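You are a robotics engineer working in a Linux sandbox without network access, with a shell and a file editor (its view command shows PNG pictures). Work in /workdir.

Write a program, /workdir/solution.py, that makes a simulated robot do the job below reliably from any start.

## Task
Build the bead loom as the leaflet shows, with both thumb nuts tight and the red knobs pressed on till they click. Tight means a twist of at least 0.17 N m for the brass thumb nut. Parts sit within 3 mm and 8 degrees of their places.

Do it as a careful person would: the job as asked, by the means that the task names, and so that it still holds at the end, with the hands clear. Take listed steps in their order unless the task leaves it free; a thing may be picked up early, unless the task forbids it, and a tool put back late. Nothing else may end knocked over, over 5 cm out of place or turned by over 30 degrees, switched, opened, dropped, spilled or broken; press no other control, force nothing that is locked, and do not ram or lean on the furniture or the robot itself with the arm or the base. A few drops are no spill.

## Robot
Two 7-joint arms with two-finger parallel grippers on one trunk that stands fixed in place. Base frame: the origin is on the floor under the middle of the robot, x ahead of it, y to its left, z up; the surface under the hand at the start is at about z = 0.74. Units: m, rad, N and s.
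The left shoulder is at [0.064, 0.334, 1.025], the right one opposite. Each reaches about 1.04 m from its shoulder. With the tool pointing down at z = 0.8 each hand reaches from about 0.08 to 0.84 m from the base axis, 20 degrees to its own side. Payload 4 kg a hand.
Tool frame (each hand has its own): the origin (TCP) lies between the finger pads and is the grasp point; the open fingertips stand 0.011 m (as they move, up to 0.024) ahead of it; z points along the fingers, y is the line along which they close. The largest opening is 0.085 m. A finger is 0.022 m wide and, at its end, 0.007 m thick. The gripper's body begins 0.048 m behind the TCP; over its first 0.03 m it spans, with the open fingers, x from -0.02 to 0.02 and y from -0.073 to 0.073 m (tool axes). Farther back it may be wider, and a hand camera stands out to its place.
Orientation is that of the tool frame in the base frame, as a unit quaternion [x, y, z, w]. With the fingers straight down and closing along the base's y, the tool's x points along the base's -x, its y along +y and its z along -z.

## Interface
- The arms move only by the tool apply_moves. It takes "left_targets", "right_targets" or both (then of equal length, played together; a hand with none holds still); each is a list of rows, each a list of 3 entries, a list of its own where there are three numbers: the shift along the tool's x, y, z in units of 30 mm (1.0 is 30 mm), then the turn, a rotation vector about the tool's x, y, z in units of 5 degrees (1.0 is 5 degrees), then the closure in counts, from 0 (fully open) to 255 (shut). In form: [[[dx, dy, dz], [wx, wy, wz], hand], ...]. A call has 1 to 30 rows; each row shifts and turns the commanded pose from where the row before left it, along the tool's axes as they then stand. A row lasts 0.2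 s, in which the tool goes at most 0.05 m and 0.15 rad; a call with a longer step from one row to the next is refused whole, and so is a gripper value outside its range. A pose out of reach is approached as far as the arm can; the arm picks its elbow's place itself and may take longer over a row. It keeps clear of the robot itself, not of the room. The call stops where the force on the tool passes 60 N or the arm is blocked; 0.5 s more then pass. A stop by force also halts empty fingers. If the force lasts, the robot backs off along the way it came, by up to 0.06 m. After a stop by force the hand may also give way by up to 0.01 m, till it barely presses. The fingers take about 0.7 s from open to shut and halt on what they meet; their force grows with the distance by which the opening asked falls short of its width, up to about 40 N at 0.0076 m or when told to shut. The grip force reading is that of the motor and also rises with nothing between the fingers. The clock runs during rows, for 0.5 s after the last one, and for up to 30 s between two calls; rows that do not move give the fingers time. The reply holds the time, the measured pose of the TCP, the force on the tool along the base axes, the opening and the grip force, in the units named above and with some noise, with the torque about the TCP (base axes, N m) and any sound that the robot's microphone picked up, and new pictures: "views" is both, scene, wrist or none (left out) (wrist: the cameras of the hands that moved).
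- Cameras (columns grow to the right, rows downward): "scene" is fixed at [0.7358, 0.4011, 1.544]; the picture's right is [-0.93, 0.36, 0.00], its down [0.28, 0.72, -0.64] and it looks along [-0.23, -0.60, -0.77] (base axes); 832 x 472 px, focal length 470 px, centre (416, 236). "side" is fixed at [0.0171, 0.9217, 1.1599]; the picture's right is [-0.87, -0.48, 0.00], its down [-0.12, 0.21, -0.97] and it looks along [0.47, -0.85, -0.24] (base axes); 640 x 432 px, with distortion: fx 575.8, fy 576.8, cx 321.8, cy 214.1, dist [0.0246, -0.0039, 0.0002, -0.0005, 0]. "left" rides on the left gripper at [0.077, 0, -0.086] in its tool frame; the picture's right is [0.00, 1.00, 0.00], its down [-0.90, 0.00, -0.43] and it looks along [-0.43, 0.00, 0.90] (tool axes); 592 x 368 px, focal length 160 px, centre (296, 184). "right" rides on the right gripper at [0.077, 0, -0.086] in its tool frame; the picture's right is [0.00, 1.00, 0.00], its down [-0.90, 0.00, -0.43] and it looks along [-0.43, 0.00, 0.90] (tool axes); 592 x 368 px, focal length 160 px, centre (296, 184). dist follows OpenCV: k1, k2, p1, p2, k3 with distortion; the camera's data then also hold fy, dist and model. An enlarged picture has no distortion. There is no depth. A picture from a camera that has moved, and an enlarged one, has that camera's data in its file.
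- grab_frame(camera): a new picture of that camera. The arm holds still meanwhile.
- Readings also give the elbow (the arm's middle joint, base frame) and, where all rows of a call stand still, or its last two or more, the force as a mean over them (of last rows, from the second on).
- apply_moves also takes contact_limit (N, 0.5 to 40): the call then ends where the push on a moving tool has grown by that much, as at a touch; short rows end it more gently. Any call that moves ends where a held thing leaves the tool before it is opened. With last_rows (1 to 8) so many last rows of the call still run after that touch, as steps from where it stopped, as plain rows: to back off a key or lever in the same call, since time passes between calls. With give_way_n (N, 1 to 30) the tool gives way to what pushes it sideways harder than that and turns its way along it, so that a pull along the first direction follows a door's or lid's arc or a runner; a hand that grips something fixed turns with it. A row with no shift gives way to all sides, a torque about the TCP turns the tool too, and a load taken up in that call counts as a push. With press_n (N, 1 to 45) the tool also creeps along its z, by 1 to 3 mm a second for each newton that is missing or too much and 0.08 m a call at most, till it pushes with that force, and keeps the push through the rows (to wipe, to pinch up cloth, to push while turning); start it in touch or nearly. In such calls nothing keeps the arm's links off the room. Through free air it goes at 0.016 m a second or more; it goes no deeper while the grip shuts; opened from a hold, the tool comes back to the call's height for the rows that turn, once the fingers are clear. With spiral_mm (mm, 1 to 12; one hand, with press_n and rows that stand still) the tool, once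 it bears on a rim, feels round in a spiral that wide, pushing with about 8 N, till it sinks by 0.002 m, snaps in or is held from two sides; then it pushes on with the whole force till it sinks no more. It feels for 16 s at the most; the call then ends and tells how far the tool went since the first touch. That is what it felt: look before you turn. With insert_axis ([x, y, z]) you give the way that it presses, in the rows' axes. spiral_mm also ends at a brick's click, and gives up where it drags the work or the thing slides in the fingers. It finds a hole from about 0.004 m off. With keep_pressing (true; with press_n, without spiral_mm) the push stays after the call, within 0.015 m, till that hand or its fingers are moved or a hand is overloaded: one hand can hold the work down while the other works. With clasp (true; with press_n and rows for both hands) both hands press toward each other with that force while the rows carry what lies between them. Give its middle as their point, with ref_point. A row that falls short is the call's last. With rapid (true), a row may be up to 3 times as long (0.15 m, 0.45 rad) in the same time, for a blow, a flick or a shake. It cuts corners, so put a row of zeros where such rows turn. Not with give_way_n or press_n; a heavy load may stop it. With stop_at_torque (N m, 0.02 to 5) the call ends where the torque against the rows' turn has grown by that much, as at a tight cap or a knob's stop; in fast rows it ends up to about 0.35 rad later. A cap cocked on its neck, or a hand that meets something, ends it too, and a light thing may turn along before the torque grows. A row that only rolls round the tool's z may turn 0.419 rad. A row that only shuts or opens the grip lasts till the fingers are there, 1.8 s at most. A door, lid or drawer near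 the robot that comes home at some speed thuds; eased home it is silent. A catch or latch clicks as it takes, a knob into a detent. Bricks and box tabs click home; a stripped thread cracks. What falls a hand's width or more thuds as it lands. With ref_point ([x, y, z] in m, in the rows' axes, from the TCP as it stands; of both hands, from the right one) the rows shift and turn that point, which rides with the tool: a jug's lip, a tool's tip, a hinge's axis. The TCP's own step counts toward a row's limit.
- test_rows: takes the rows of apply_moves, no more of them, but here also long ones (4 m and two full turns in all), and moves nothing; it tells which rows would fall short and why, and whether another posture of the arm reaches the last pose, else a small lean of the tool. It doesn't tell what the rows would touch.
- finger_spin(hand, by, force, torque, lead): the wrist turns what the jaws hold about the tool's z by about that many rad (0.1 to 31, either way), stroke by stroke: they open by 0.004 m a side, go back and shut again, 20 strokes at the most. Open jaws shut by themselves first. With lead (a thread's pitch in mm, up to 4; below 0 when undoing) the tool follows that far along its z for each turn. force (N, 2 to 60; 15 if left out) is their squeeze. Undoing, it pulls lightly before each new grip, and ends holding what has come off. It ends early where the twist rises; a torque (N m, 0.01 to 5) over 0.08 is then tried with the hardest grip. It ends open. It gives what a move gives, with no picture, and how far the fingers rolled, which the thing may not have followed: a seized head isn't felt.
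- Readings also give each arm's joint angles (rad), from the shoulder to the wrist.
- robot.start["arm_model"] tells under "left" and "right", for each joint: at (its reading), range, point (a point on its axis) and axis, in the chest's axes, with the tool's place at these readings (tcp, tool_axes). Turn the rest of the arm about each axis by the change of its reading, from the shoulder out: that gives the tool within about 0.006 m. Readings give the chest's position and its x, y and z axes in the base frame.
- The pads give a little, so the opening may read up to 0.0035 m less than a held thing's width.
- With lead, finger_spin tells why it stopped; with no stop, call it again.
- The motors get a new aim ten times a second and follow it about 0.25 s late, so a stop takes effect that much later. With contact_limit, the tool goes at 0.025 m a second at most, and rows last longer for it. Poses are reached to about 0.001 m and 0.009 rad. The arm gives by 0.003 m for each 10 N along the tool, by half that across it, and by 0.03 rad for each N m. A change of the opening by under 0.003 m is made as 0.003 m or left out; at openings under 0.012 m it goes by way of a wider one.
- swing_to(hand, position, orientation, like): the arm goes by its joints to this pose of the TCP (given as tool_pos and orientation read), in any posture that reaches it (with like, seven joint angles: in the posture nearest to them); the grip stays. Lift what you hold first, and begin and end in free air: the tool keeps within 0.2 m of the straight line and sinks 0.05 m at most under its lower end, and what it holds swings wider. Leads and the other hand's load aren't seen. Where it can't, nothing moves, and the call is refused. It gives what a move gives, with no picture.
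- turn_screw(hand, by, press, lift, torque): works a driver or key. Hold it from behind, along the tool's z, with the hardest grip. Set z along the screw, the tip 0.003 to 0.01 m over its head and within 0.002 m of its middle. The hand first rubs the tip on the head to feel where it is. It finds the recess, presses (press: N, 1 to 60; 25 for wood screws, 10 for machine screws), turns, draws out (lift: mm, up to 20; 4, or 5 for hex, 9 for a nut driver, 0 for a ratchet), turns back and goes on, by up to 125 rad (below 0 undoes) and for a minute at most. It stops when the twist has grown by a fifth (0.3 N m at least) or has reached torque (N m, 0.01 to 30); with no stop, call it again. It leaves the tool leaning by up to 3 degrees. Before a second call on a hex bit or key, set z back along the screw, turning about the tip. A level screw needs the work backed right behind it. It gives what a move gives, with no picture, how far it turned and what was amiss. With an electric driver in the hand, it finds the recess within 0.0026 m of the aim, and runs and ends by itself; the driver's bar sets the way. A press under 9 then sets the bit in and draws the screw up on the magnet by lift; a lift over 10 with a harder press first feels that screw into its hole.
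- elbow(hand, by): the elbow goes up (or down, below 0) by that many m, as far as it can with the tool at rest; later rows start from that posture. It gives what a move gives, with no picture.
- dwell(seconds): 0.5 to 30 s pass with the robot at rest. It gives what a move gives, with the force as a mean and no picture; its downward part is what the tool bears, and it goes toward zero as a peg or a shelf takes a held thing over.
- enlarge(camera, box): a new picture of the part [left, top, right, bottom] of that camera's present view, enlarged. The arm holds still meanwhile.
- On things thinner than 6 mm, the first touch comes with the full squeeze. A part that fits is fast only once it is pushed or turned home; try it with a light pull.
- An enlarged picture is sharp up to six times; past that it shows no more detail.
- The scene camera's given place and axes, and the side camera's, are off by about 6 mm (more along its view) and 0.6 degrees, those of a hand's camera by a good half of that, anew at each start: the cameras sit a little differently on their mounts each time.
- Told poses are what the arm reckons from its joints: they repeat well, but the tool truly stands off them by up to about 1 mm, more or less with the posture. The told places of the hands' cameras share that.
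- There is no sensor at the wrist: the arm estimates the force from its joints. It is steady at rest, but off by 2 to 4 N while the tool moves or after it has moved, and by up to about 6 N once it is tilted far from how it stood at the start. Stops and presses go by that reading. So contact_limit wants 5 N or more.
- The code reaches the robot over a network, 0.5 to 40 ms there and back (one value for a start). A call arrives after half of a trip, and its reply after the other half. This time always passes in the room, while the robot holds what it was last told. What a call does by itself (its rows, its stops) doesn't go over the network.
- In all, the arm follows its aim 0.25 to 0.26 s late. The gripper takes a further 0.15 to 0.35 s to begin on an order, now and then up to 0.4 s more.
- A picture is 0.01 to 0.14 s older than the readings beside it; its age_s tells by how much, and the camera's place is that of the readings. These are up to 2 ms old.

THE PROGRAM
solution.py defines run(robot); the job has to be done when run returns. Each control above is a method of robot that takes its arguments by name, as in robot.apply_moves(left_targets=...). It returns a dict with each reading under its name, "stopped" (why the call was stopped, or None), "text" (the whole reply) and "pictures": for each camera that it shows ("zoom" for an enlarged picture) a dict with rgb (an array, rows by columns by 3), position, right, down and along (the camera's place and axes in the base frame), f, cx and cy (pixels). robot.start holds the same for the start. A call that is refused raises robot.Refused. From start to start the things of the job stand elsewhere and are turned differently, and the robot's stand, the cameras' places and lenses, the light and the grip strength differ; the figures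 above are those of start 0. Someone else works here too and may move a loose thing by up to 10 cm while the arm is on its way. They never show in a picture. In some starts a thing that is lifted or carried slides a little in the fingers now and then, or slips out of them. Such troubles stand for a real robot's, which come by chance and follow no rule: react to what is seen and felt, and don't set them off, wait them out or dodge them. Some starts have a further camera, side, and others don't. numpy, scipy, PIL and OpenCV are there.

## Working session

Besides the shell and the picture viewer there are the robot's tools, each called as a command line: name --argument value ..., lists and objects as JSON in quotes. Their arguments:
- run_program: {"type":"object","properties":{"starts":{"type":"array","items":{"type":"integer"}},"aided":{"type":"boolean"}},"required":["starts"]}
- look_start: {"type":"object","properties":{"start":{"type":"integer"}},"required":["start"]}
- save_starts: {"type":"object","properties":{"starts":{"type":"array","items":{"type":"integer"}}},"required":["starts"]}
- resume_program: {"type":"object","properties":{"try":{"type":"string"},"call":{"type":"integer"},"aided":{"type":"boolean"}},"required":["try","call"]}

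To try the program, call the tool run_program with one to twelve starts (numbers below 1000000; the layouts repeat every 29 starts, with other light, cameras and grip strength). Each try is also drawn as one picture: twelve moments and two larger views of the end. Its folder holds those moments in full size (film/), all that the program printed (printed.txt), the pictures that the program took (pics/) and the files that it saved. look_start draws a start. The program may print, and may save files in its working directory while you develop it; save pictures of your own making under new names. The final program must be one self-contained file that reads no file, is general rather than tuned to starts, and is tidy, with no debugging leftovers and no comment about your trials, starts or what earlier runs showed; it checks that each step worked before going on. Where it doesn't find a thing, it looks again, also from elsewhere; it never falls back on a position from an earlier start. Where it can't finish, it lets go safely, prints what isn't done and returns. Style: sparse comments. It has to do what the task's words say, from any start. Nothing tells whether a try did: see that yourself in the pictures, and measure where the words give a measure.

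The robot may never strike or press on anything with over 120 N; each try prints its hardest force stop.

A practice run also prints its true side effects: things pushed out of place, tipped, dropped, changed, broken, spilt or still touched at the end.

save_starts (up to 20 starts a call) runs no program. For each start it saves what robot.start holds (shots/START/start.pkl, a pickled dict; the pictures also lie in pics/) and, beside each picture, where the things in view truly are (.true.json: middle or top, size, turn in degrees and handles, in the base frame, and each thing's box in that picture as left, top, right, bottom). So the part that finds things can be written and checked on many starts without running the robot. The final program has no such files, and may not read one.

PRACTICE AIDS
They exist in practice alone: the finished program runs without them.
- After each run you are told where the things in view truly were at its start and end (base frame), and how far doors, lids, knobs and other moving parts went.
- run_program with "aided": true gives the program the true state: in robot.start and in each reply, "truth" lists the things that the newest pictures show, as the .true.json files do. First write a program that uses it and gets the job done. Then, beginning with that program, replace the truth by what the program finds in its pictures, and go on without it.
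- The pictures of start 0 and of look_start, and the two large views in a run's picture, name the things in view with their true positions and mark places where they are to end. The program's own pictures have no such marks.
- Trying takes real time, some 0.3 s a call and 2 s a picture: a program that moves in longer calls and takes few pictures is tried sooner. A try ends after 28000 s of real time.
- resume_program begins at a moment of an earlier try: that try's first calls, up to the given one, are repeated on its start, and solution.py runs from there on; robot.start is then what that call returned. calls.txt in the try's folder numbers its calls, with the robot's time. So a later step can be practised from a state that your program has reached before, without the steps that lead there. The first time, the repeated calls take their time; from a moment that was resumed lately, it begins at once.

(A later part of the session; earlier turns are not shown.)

run_program --starts '[145,146,147,148,149,150,151,152,153,155]'

```text
start 145: the program ran to its end; ended at 876 s after 371 calls; force stops 0; side effects: none; picture: runs/056_start145/film.png
truly, at the start (base frame, m): bolted loom side middle [0.448, -0.181, 0.801], turned -22.0 degrees; plain loom side middle [0.693, -0.151, 0.746], turned -87.0 degrees; oak spacer tube middle [0.607, -0.013, 0.8], turned -80.0 degrees; spring comb middle [0.55, -0.023, 0.8], turned -80.0 degrees; warp roller middle [0.493, -0.033, 0.812], turned -80.0 degrees; black ratchet disc middle [0.685, 0.112, 0.744], turned -73.0 degrees; oak spacer tube middle [0.632, -0.416, 0.8], turned -94.0 degrees; spring comb middle [0.574, -0.412, 0.8], turned -94.0 degrees; warp roller middle [0.516, -0.408, 0.812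], turned -94.0 degrees; black ratchet disc middle [0.615, -0.209, 0.744], turned -18.0 degrees; brass thumb nut middle [0.368, 0.098, 0.745], turned 140.0 degrees; red roller knob middle [0.809, 0.093, 0.75], turned 109.0 degrees; brass thumb nut middle [0.615, -0.34, 0.745], turned 101.0 degrees; red roller knob middle [0.51, -0.332, 0.75], turned -152.0 degrees; crystal barrel middle [0.554, -0.624, 0.754], turned -77.0 degrees; silver ribbed spacer middle [0.554, -0.58, 0.748], turned -73.0 degrees
truly, at the end (base frame, m): bolted loom side middle [0.447, -0.181, 0.801], turned -22.0 degrees; plain loom side middle [0.693, -0.151, 0.746], turned -87.0 degrees; oak spacer tube middle [0.408, -0.178, 0.792], turned -81.0 degrees; spring comb middle [0.641, -0.098, 0.747], turned -171.0 degrees; warp roller middle [0.493, -0.033, 0.812], turned -80.0 degrees; black ratchet disc middle [0.685, 0.112, 0.744], turned -73.0 degrees; oak spacer tube middle [0.478, -0.207, 0.792], turned -91.0 degrees; spring comb middle [0.384, -0.14, 0.792], turned -118.0 degrees; warp roller middle [0.516, -0.408, 0.812], turned -94.0 degrees; black ratchet disc middle [0.615, -0.209, 0.744], turned -18.0 degrees; brass thumb nut middle [0.368, 0.098, 0.745], turned 140.0 degrees; red roller knob middle [0.809, 0.093, 0.75], turned 109.0 degrees; brass thumb nut middle [0.615, -0.34, 0.745], turned 101.0 degrees; red roller knob middle [0.51, -0.332, 0.75], turned -152.0 degrees; white pot lid middle [0.397, 0.445, 0.745], turned -90.0 degrees; teal cord reel middle [0.487, 0.42, 0.757], turned -90.0 degrees
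Stopped: the comb cannot be picked up. Not done: comb, roller, roller, plain side, thumb nut, thumb nut, ratchet disc, ratchet disc, knob, knob
real 1196 s; ['179:line_up:the comb slipped out of the fingers', '249:fetch:the comb cannot be picked up', '266:fetch:the comb cannot be picked up', '283:fetch:the comb cannot be picked up', '300:fetch:the comb cannot be picked up', '317:fetch:the comb cannot be picked up', '334:fetch:the comb cannot be picked up', '351:fetch:the comb cannot be picked up', '368:fetch:the comb cannot be picked up']

start 146: the program ran to its end; ended at 1351 s after 849 calls; force stops 0; side effects: none; picture: runs/056_start146/film.png
truly, at the start (base frame, m): bolted loom side middle [0.572, -0.172, 0.801], turned -96.0 degrees; plain loom side middle [0.668, -0.179, 0.746], turned -91.0 degrees; oak spacer tube middle [0.622, 0.048, 0.8], turned -74.0 degrees; spring comb middle [0.566, 0.032, 0.8], turned -74.0 degrees; warp roller middle [0.51, 0.016, 0.812], turned -74.0 degrees; black ratchet disc middle [0.395, 0.094, 0.744], turned -131.0 degrees; oak spacer tube middle [0.677, -0.39, 0.8], turned -92.0 degrees; spring comb middle [0.619, -0.388, 0.8], turned -92.0 degrees; warp roller middle [0.561, -0.385, 0.812], turned -92.0 degrees; black ratchet disc middle [0.377, -0.263, 0.744], turned 119.0 degrees; brass thumb nut middle [0.669, 0.15, 0.745], turned -174.0 degrees; red roller knob middle [0.744, 0.098, 0.75], turned 146.0 degrees; brass thumb nut middle [0.762, -0.419, 0.745], turned 132.0 degrees; red roller knob middle [0.455, -0.225, 0.75], turned 46.0 degrees; teal cord reel middle [0.487, 0.42, 0.757], turned -90.0 degrees; white pot lid middle [0.397, 0.445, 0.745], turned -90.0 degrees
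truly, at the end (base frame, m): bolted loom side middle [0.562, -0.174, 0.801], turned -103.0 degrees; plain loom side middle [0.561, -0.174, 0.838], turned -103.0 degrees; oak spacer tube middle [0.541, -0.208, 0.792], turned -82.0 degrees; spring comb middle [0.559, -0.249, 0.792], turned -148.0 degrees; warp roller middle [0.532, -0.279, 0.804], turned -78.0 degrees; black ratchet disc middle [0.581, -0.067, 0.848], turned -135.0 degrees; oak spacer tube middle [0.558, -0.134, 0.792], turned -96.0 degrees; spring comb middle [0.592, -0.105, 0.792], turned -69.0 degrees; warp roller middle [0.582, -0.066, 0.804], turned -146.0 degrees; black ratchet disc middle [0.532, -0.279, 0.848], turned 118.0 degrees; brass thumb nut middle [0.541, -0.208, 0.849], turned 161.0 degrees; red roller knob middle [0.532, -0.279, 0.864], turned -150.0 degrees; brass thumb nut middle [0.559, -0.134, 0.849], turned -174.0 degrees; red roller knob middle [0.582, -0.066, 0.864], turned 5.0 degrees; white pot lid middle [0.397, 0.445, 0.745], turned -90.0 degrees; teal cord reel middle [0.487, 0.42, 0.757], turned -90.0 degrees
The loom is built. The nuts took 0.25 and 0.35 N m, and both knobs clicked.
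real 1895 s; ['791:inspect:the knob is not where it was']

start 147: the program ran to its end; ended at 157 s after 106 calls; force stops 0; side effects: none; picture: runs/056_start147/film.png
truly, at the start (base frame, m): bolted loom side middle [0.471, 0.075, 0.801], turned -171.0 degrees; plain loom side middle [0.635, -0.272, 0.746], turned -92.0 degrees; oak spacer tube middle [0.597, -0.021, 0.8], turned -80.0 degrees; spring comb middle [0.54, -0.031, 0.8], turned -80.0 degrees; warp roller middle [0.482, -0.041, 0.812], turned -80.0 degrees; black ratchet disc middle [0.746, 0.069, 0.744], turned -87.0 degrees; oak spacer tube middle [0.635, -0.459, 0.8], turned -93.0 degrees; spring comb middle [0.577, -0.456, 0.8], turned -93.0 degrees; warp roller middle [0.519, -0.453, 0.812], turned -93.0 degrees; black ratchet disc middle [0.738, -0.45, 0.744], turned 170.0 degrees; brass thumb nut middle [0.666, -0.106, 0.745], turned -143.0 degrees; red roller knob middle [0.736, -0.086, 0.75], turned 165.0 degrees; brass thumb nut middle [0.47, -0.2, 0.745], turned 42.0 degrees; red roller knob middle [0.795, -0.518, 0.75], turned 126.0 degrees; oak parts rack middle [0.577, -0.456, 0.758], turned -93.0 degrees; gold barrel bead middle [0.554, -0.586, 0.749], turned -110.0 degrees
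truly, at the end (base frame, m): bolted loom side middle [0.471, 0.075, 0.801], turned -171.0 degrees; plain loom side middle [0.635, -0.272, 0.746], turned -92.0 degrees; oak spacer tube middle [0.597, -0.021, 0.8], turned -80.0 degrees; spring comb middle [0.54, -0.031, 0.8], turned -80.0 degrees; warp roller middle [0.482, -0.041, 0.812], turned -80.0 degrees; black ratchet disc middle [0.746, 0.069, 0.744], turned -87.0 degrees; oak spacer tube middle [0.635, -0.459, 0.8], turned -93.0 degrees; spring comb middle [0.577, -0.456, 0.8], turned -93.0 degrees; warp roller middle [0.519, -0.453, 0.812], turned -93.0 degrees; black ratchet disc middle [0.738, -0.45, 0.744], turned 170.0 degrees; brass thumb nut middle [0.666, -0.106, 0.745], turned -143.0 degrees; red roller knob middle [0.736, -0.086, 0.75], turned 165.0 degrees; brass thumb nut middle [0.47, -0.2, 0.745], turned 42.0 degrees; red roller knob middle [0.795, -0.518, 0.75], turned 126.0 degrees; gold barrel bead middle [0.554, -0.586, 0.749], turned -110.0 degrees; white pot lid middle [0.397, 0.395, 0.745], turned -90.0 degrees
Stopped: a bolted side was not found. Not done: spacer, spacer, comb, comb, roller, roller, plain side, thumb nut, thumb nut, ratchet disc, ratchet disc, knob, knob
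real 272 s; ['37:take_stock:a bolted side was not found', '70:take_stock:a bolted side was not found', '103:take_stock:a bolted side was not found']

start 148: the program ran to its end; ended at 1445 s after 908 calls; force stops 0; side effects: none; picture: runs/056_start148/film.png
truly, at the start (base frame, m): bolted loom side middle [0.481, -0.276, 0.801], turned 69.0 degrees; plain loom side middle [0.662, -0.283, 0.746], turned -88.0 degrees; oak spacer tube middle [0.717, -0.085, 0.8], turned -95.0 degrees; spring comb middle [0.659, -0.08, 0.8], turned -95.0 degrees; warp roller middle [0.602, -0.075, 0.812], turned -95.0 degrees; black ratchet disc middle [0.507, -0.003, 0.744], turned 166.0 degrees; oak spacer tube middle [0.729, -0.493, 0.8], turned -105.0 degrees; spring comb middle [0.673, -0.477, 0.8], turned -105.0 degrees; warp roller middle [0.617, -0.462, 0.812], turned -105.0 degrees; black ratchet disc middle [0.745, -0.389, 0.744], turned -150.0 degrees; brass thumb nut middle [0.617, 0.05, 0.745], turned 119.0 degrees; red roller knob middle [0.369, -0.178, 0.75], turned -169.0 degrees; brass thumb nut middle [0.544, -0.47, 0.745], turned 71.0 degrees; red roller knob middle [0.449, -0.495, 0.75], turned -59.0 degrees; gold barrel bead middle [0.554, -0.636, 0.749], turned -110.0 degrees; oak parts rack middle [0.659, -0.08, 0.758], turned -95.0 degrees
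truly, at the end (base frame, m): bolted loom side middle [0.476, -0.269, 0.801], turned 63.0 degrees; plain loom side middle [0.476, -0.269, 0.838], turned 63.0 degrees; oak spacer tube middle [0.47, -0.309, 0.792], turned -102.0 degrees; spring comb middle [0.497, -0.197, 0.792], turned -18.0 degrees; warp roller middle [0.529, -0.174, 0.804], turned -90.0 degrees; black ratchet disc middle [0.431, -0.369, 0.848], turned 160.0 degrees; oak spacer tube middle [0.504, -0.241, 0.792], turned -110.0 degrees; spring comb middle [0.43, -0.329, 0.792], turned -100.0 degrees; warp roller middle [0.432, -0.369, 0.804], turned -162.0 degrees; black ratchet disc middle [0.53, -0.174, 0.848], turned -151.0 degrees; brass thumb nut middle [0.47, -0.309, 0.849], turned 88.0 degrees; red roller knob middle [0.432, -0.369, 0.864], turned -170.0 degrees; brass thumb nut middle [0.504, -0.241, 0.849], turned 46.0 degrees; red roller knob middle [0.529, -0.174, 0.864], turned -67.0 degrees; gold barrel bead middle [0.554, -0.636, 0.749], turned -110.0 degrees; white pot lid middle [0.397, 0.345, 0.745], turned -90.0 degrees
The loom is built. The nuts took 0.34 and 0.42 N m, and both knobs clicked.
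real 2046 s; ['188:line_up:the comb slipped out of the fingers']

start 149: the program ran to its end; ended at 1423 s after 935 calls; force stops 0; side effects: none; picture: runs/056_start149/film.png
truly, at the start (base frame, m): bolted loom side middle [0.495, -0.281, 0.801], turned 80.0 degrees; plain loom side middle [0.731, -0.224, 0.746], turned -88.0 degrees; oak spacer tube middle [0.683, -0.006, 0.8], turned -98.0 degrees; spring comb middle [0.626, 0.001, 0.8], turned -98.0 degrees; warp roller middle [0.568, 0.009, 0.812], turned -98.0 degrees; black ratchet disc middle [0.6, 0.097, 0.744], turned 51.0 degrees; oak spacer tube middle [0.67, -0.46, 0.8], turned -87.0 degrees; spring comb middle [0.612, -0.463, 0.8], turned -87.0 degrees; warp roller middle [0.554, -0.466, 0.812], turned -87.0 degrees; black ratchet disc middle [0.91, -0.476, 0.744], turned -115.0 degrees; brass thumb nut middle [0.746, -0.018, 0.745], turned 148.0 degrees; red roller knob middle [0.878, 0.107, 0.75], turned 119.0 degrees; brass thumb nut middle [0.611, -0.285, 0.745], turned -164.0 degrees; red roller knob middle [0.766, -0.397, 0.75], turned 174.0 degrees; oak parts rack middle [0.612, -0.463, 0.758], turned -87.0 degrees; gold barrel bead middle [0.604, -0.586, 0.749], turned -110.0 degrees
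truly, at the end (base frame, m): bolted loom side middle [0.49, -0.28, 0.801], turned 73.0 degrees; plain loom side middle [0.49, -0.28, 0.838], turned 73.0 degrees; oak spacer tube middle [0.513, -0.247, 0.792], turned -106.0 degrees; spring comb middle [0.498, -0.206, 0.792], turned -161.0 degrees; warp roller middle [0.526, -0.177, 0.804], turned -92.0 degrees; black ratchet disc middle [0.464, -0.386, 0.848], turned 46.0 degrees; oak spacer tube middle [0.49, -0.32, 0.792], turned -95.0 degrees; spring comb middle [0.455, -0.348, 0.792], turned -57.0 degrees; warp roller middle [0.464, -0.387, 0.804], turned -137.0 degrees; black ratchet disc middle [0.527, -0.177, 0.848], turned 173.0 degrees; brass thumb nut middle [0.512, -0.247, 0.849], turned 125.0 degrees; red roller knob middle [0.526, -0.177, 0.864], turned 96.0 degrees; brass thumb nut middle [0.491, -0.32, 0.849], turned 167.0 degrees; red roller knob middle [0.464, -0.387, 0.864], turned 175.0 degrees; white pot lid middle [0.447, 0.395, 0.745], turned -90.0 degrees; gold barrel bead middle [0.604, -0.586, 0.749], turned -110.0 degrees
The loom is built. The nuts took 0.36 and 0.32 N m, and both knobs clicked.
real 1993 s; []

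start 150: the program ran to its end; ended at 1317 s after 853 calls; force stops 0; side effects: none; picture: runs/056_start150/film.png
truly, at the start (base frame, m): bolted loom side middle [0.415, -0.287, 0.801], turned -73.0 degrees; plain loom side middle [0.684, -0.273, 0.746], turned -82.0 degrees; oak spacer tube middle [0.609, -0.037, 0.8], turned -79.0 degrees; spring comb middle [0.552, -0.048, 0.8], turned -79.0 degrees; warp roller middle [0.495, -0.06, 0.812], turned -79.0 degrees; black ratchet disc middle [0.72, -0.09, 0.744], turned 36.0 degrees; oak spacer tube middle [0.678, -0.486, 0.8], turned -93.0 degrees; spring comb middle [0.621, -0.483, 0.8], turned -93.0 degrees; warp roller middle [0.563, -0.479, 0.812], turned -93.0 degrees; black ratchet disc middle [0.842, -0.523, 0.744], turned -49.0 degrees; brass thumb nut middle [0.787, 0.027, 0.745], turned 19.0 degrees; red roller knob middle [0.428, -0.015, 0.75], turned 131.0 degrees; brass thumb nut middle [0.658, -0.567, 0.745], turned -110.0 degrees; red roller knob middle [0.519, -0.347, 0.75], turned 176.0 degrees; gold barrel bead middle [0.554, -0.636, 0.749], turned -110.0 degrees; silver ribbed spacer middle [0.554, -0.68, 0.748], turned -73.0 degrees
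truly, at the end (base frame, m): bolted loom side middle [0.404, -0.287, 0.801], turned -80.0 degrees; plain loom side middle [0.404, -0.287, 0.838], turned -80.0 degrees; oak spacer tube middle [0.4, -0.327, 0.792], turned -82.0 degrees; spring comb middle [0.432, -0.358, 0.792], turned -126.0 degrees; warp roller middle [0.419, -0.396, 0.804], turned -54.0 degrees; black ratchet disc middle [0.38, -0.181, 0.848], turned 75.0 degrees; oak spacer tube middle [0.385, -0.252, 0.792], turned -93.0 degrees; spring comb middle [0.405, -0.212, 0.792], turned -37.0 degrees; warp roller middle [0.38, -0.181, 0.804], turned -112.0 degrees; black ratchet disc middle [0.419, -0.396, 0.848], turned -177.0 degrees; brass thumb nut middle [0.399, -0.327, 0.849], turned 55.0 degrees; red roller knob middle [0.38, -0.181, 0.864], turned 128.0 degrees; brass thumb nut middle [0.386, -0.252, 0.849], turned -139.0 degrees; red roller knob middle [0.419, -0.396, 0.864], turned 176.0 degrees; gold barrel bead middle [0.554, -0.636, 0.749], turned -110.0 degrees; silver ribbed spacer middle [0.554, -0.68, 0.748], turned -73.0 degrees
The loom is built. The nuts took 0.30 and 0.32 N m, and both knobs clicked.
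real 1853 s; ['247:inspect:the plain side is not where it was', '528:line_up:the thumb nut slipped out of the fingers']

start 151: the program ran to its end; ended at 1305 s after 905 calls; force stops 0; side effects: none; picture: runs/056_start151/film.png
truly, at the start (base frame, m): bolted loom side middle [0.565, -0.298, 0.801], turned -91.0 degrees; plain loom side middle [0.669, -0.293, 0.746], turned -89.0 degrees; oak spacer tube middle [0.707, -0.031, 0.8], turned -67.0 degrees; spring comb middle [0.653, -0.054, 0.8], turned -67.0 degrees; warp roller middle [0.6, -0.076, 0.812], turned -67.0 degrees; black ratchet disc middle [0.403, -0.174, 0.744], turned 73.0 degrees; oak spacer tube middle [0.666, -0.478, 0.8], turned -89.0 degrees; spring comb middle [0.608, -0.479, 0.8], turned -89.0 degrees; warp roller middle [0.55, -0.48, 0.812], turned -89.0 degrees; black ratchet disc middle [0.736, -0.366, 0.744], turned 174.0 degrees; brass thumb nut middle [0.514, -0.099, 0.745], turned -43.0 degrees; red roller knob middle [0.649, 0.04, 0.75], turned 29.0 degrees; brass thumb nut middle [0.442, -0.249, 0.745], turned 180.0 degrees; red roller knob middle [0.436, -0.578, 0.75], turned 142.0 degrees; white pot lid middle [0.397, 0.185, 0.745], turned -90.0 degrees; gold barrel bead middle [0.554, -0.636, 0.749], turned -110.0 degrees
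truly, at the end (base frame, m): bolted loom side middle [0.553, -0.296, 0.801], turned -99.0 degrees; plain loom side middle [0.553, -0.296, 0.838], turned -99.0 degrees; oak spacer tube middle [0.536, -0.332, 0.792], turned -74.0 degrees; spring comb middle [0.578, -0.225, 0.792], turned -70.0 degrees; warp roller middle [0.565, -0.187, 0.804], turned -144.0 degrees; black ratchet disc middle [0.565, -0.187, 0.848], turned 76.0 degrees; oak spacer tube middle [0.548, -0.256, 0.792], turned -99.0 degrees; spring comb middle [0.556, -0.371, 0.792], turned -114.0 degrees; warp roller middle [0.532, -0.403, 0.804], turned -32.0 degrees; black ratchet disc middle [0.532, -0.403, 0.848], turned 180.0 degrees; brass thumb nut middle [0.547, -0.256, 0.849], turned -77.0 degrees; red roller knob middle [0.532, -0.403, 0.864], turned 30.0 degrees; brass thumb nut middle [0.535, -0.331, 0.849], turned 153.0 degrees; red roller knob middle [0.565, -0.187, 0.864], turned 143.0 degrees; gold barrel bead middle [0.554, -0.636, 0.749], turned -110.0 degrees; silver ribbed spacer middle [0.554, -0.68, 0.748], turned -73.0 degrees
The loom is built. The nuts took 0.32 and 0.33 N m, and both knobs clicked.
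real 1893 s; []

start 152: the program ran to its end; ended at 1334 s after 875 calls; force stops 0; side effects: none; picture: runs/056_start152/film.png
truly, at the start (base frame, m): bolted loom side middle [0.462, -0.214, 0.801], turned -51.0 degrees; plain loom side middle [0.673, -0.167, 0.746], turned 97.0 degrees; oak spacer tube middle [0.705, 0.036, 0.8], turned -93.0 degrees; spring comb middle [0.647, 0.039, 0.8], turned -93.0 degrees; warp roller middle [0.589, 0.042, 0.812], turned -93.0 degrees; black ratchet disc middle [0.433, -0.035, 0.744], turned -38.0 degrees; oak spacer tube middle [0.688, -0.373, 0.8], turned -89.0 degrees; spring comb middle [0.63, -0.374, 0.8], turned -89.0 degrees; warp roller middle [0.572, -0.375, 0.812], turned -89.0 degrees; black ratchet disc middle [0.814, -0.427, 0.744], turned -147.0 degrees; brass thumb nut middle [0.818, 0.161, 0.745], turned 159.0 degrees; red roller knob middle [0.459, 0.089, 0.75], turned -58.0 degrees; brass thumb nut middle [0.422, -0.435, 0.745], turned 177.0 degrees; red roller knob middle [0.674, -0.44, 0.75], turned 82.0 degrees; gold barrel bead middle [0.554, -0.536, 0.749], turned -110.0 degrees; silver ribbed spacer middle [0.554, -0.58, 0.748], turned -73.0 degrees
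truly, at the end (base frame, m): bolted loom side middle [0.466, -0.217, 0.801], turned -52.0 degrees; plain loom side middle [0.466, -0.217, 0.838], turned -52.0 degrees; oak spacer tube middle [0.48, -0.255, 0.792], turned -97.0 degrees; spring comb middle [0.523, -0.267, 0.792], turned -102.0 degrees; warp roller middle [0.529, -0.307, 0.804], turned -42.0 degrees; black ratchet disc middle [0.395, -0.134, 0.848], turned -35.0 degrees; oak spacer tube middle [0.433, -0.195, 0.792], turned -89.0 degrees; spring comb middle [0.431, -0.15, 0.792], turned -14.0 degrees; warp roller middle [0.395, -0.135, 0.804], turned -83.0 degrees; black ratchet disc middle [0.53, -0.307, 0.848], turned -146.0 degrees; brass thumb nut middle [0.48, -0.255, 0.849], turned 121.0 degrees; red roller knob middle [0.395, -0.135, 0.864], turned -56.0 degrees; brass thumb nut middle [0.433, -0.195, 0.849], turned 156.0 degrees; red roller knob middle [0.529, -0.307, 0.864], turned 109.0 degrees; white pot lid middle [0.397, 0.445, 0.745], turned -90.0 degrees; teal cord reel middle [0.487, 0.42, 0.757], turned -90.0 degrees
The loom is built. The nuts took 0.29 and 0.36 N m, and both knobs clicked.
real 1901 s; ['543:pick:the thumb nut is not where it was']

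start 153: the program ran to its end; ended at 1399 s after 905 calls; force stops 0; side effects: none; picture: runs/056_start153/film.png
truly, at the start (base frame, m): bolted loom side middle [0.504, -0.288, 0.801], turned -106.0 degrees; plain loom side middle [0.714, -0.292, 0.746], turned 96.0 degrees; oak spacer tube middle [0.673, -0.022, 0.8], turned -88.0 degrees; spring comb middle [0.615, -0.024, 0.8], turned -88.0 degrees; warp roller middle [0.557, -0.026, 0.812], turned -88.0 degrees; black ratchet disc middle [0.632, -0.206, 0.744], turned -68.0 degrees; oak spacer tube middle [0.735, -0.493, 0.8], turned -92.0 degrees; spring comb middle [0.677, -0.491, 0.8], turned -92.0 degrees; warp roller middle [0.619, -0.489, 0.812], turned -92.0 degrees; black ratchet disc middle [0.514, -0.559, 0.744], turned 26.0 degrees; brass thumb nut middle [0.792, -0.038, 0.745], turned 120.0 degrees; red roller knob middle [0.558, -0.092, 0.75], turned 153.0 degrees; brass thumb nut middle [0.61, -0.396, 0.745], turned 160.0 degrees; red roller knob middle [0.606, -0.27, 0.75], turned 33.0 degrees; oak parts rack middle [0.615, -0.024, 0.758], turned -88.0 degrees; white pot lid middle [0.447, 0.185, 0.745], turned -90.0 degrees
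truly, at the end (base frame, m): bolted loom side middle [0.498, -0.284, 0.801], turned -115.0 degrees; plain loom side middle [0.497, -0.284, 0.838], turned -115.0 degrees; oak spacer tube middle [0.471, -0.313, 0.792], turned 54.0 degrees; spring comb middle [0.479, -0.357, 0.792], turned 178.0 degrees; warp roller middle [0.448, -0.381, 0.804], turned -100.0 degrees; black ratchet disc middle [0.448, -0.38, 0.848], turned -61.0 degrees; oak spacer tube middle [0.503, -0.245, 0.792], turned -96.0 degrees; spring comb middle [0.542, -0.223, 0.792], turned -70.0 degrees; warp roller middle [0.539, -0.183, 0.804], turned -147.0 degrees; black ratchet disc middle [0.538, -0.183, 0.848], turned 22.0 degrees; brass thumb nut middle [0.471, -0.313, 0.849], turned 94.0 degrees; red roller knob middle [0.539, -0.183, 0.864], turned 163.0 degrees; brass thumb nut middle [0.503, -0.244, 0.849], turned 132.0 degrees; red roller knob middle [0.448, -0.381, 0.864], turned 31.0 degrees; white pot lid middle [0.447, 0.345, 0.745], turned -90.0 degrees; gold barrel bead middle [0.604, -0.636, 0.749], turned -110.0 degrees
The loom is built. The nuts took 0.38 and 0.37 N m, and both knobs clicked.
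real 1990 s; ['100:line_up:the spacer slipped out of the fingers', '129:set_down:the spacer slipped out of the fingers', '808:inspect:the knob is not where it was']

start 155: the program ran to its end; ended at 1365 s after 882 calls; force stops 0; side effects: none; picture: runs/056_start155/film.png
truly, at the start (base frame, m): bolted loom side middle [0.438, -0.179, 0.801], turned 163.0 degrees; plain loom side middle [0.682, -0.249, 0.746], turned -88.0 degrees; oak spacer tube middle [0.677, 0.085, 0.8], turned -79.0 degrees; spring comb middle [0.62, 0.074, 0.8], turned -79.0 degrees; warp roller middle [0.563, 0.064, 0.812], turned -79.0 degrees; black ratchet disc middle [0.509, -0.016, 0.744], turned 59.0 degrees; oak spacer tube middle [0.589, -0.333, 0.8], turned -84.0 degrees; spring comb middle [0.531, -0.339, 0.8], turned -84.0 degrees; warp roller middle [0.473, -0.345, 0.812], turned -84.0 degrees; black ratchet disc middle [0.593, -0.446, 0.744], turned 163.0 degrees; brass thumb nut middle [0.803, 0.072, 0.745], turned -40.0 degrees; red roller knob middle [0.624, 0.184, 0.75], turned -15.0 degrees; brass thumb nut middle [0.658, -0.423, 0.745], turned -45.0 degrees; red roller knob middle [0.679, -0.548, 0.75], turned 179.0 degrees; oak parts rack middle [0.531, -0.339, 0.758], turned -84.0 degrees; oak parts rack middle [0.62, 0.074, 0.758], turned -79.0 degrees
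truly, at the end (base frame, m): bolted loom side middle [0.437, -0.181, 0.801], turned 160.0 degrees; plain loom side middle [0.437, -0.18, 0.838], turned 161.0 degrees; oak spacer tube middle [0.406, -0.157, 0.792], turned -84.0 degrees; spring comb middle [0.363, -0.169, 0.792], turned -82.0 degrees; warp roller middle [0.337, -0.139, 0.804], turned -151.0 degrees; black ratchet disc middle [0.542, -0.212, 0.848], turned 60.0 degrees; oak spacer tube middle [0.477, -0.182, 0.792], turned -87.0 degrees; spring comb middle [0.502, -0.218, 0.792], turned -113.0 degrees; warp roller middle [0.542, -0.212, 0.804], turned -85.0 degrees; black ratchet disc middle [0.337, -0.139, 0.848], turned -127.0 degrees; brass thumb nut middle [0.406, -0.156, 0.849], turned 56.0 degrees; red roller knob middle [0.337, -0.139, 0.864], turned -16.0 degrees; brass thumb nut middle [0.477, -0.182, 0.849], turned -70.0 degrees; red roller knob middle [0.542, -0.212, 0.864], turned 180.0 degrees; white pot lid middle [0.397, 0.445, 0.745], turned -90.0 degrees; teal cord reel middle [0.487, 0.42, 0.757], turned -90.0 degrees
The loom is built. The nuts took 0.35 and 0.56 N m, and both knobs clicked.
real 1814 s; []
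```

```bash
cd /workdir && ls && wc -l src/* && ls runs 2>/dev/null | tail -15
```

```text
__pycache__
dev
mk.sh
pics
runs
shots
solution.py
src
src_v1
src_v2
src_v3
src_v4
src_v5
src_v6
src_v7
src_v8
src_v9
start0
tmp
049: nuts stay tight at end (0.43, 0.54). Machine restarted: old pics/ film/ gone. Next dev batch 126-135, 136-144
Run 051 (126-135 unaided dev, src_v7): 9/10; 133 knob slipped in transit, ended on floor; 127 nut needed 2nd tighten
127: twist reading outliers +-0.15 -> seated() by recent readings; tight() must not rest on one reading
052/053: single high readings were real. MARGINS rule + slower carry = src_v8. Next: dev batch 136-145, then ./mk.sh final batches
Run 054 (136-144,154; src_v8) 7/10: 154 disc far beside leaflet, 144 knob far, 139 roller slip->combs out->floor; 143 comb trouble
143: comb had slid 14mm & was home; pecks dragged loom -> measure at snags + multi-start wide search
   104 src/a_head.py
    66 src/b_shot.py
   207 src/c_survey.py
   222 src/d_fit.py
   239 src/e_arm.py
   165 src/f_parts.py
   400 src/g_bench.py
   320 src/h_hands.py
   350 src/i_build.py
  2073 total
054_start142
054_start143
054_start144
054_start154
055_start138
056_start145
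056_start146
056_start147
056_start148
056_start149
056_start150
056_start151
056_start152
056_start153
056_start155
```

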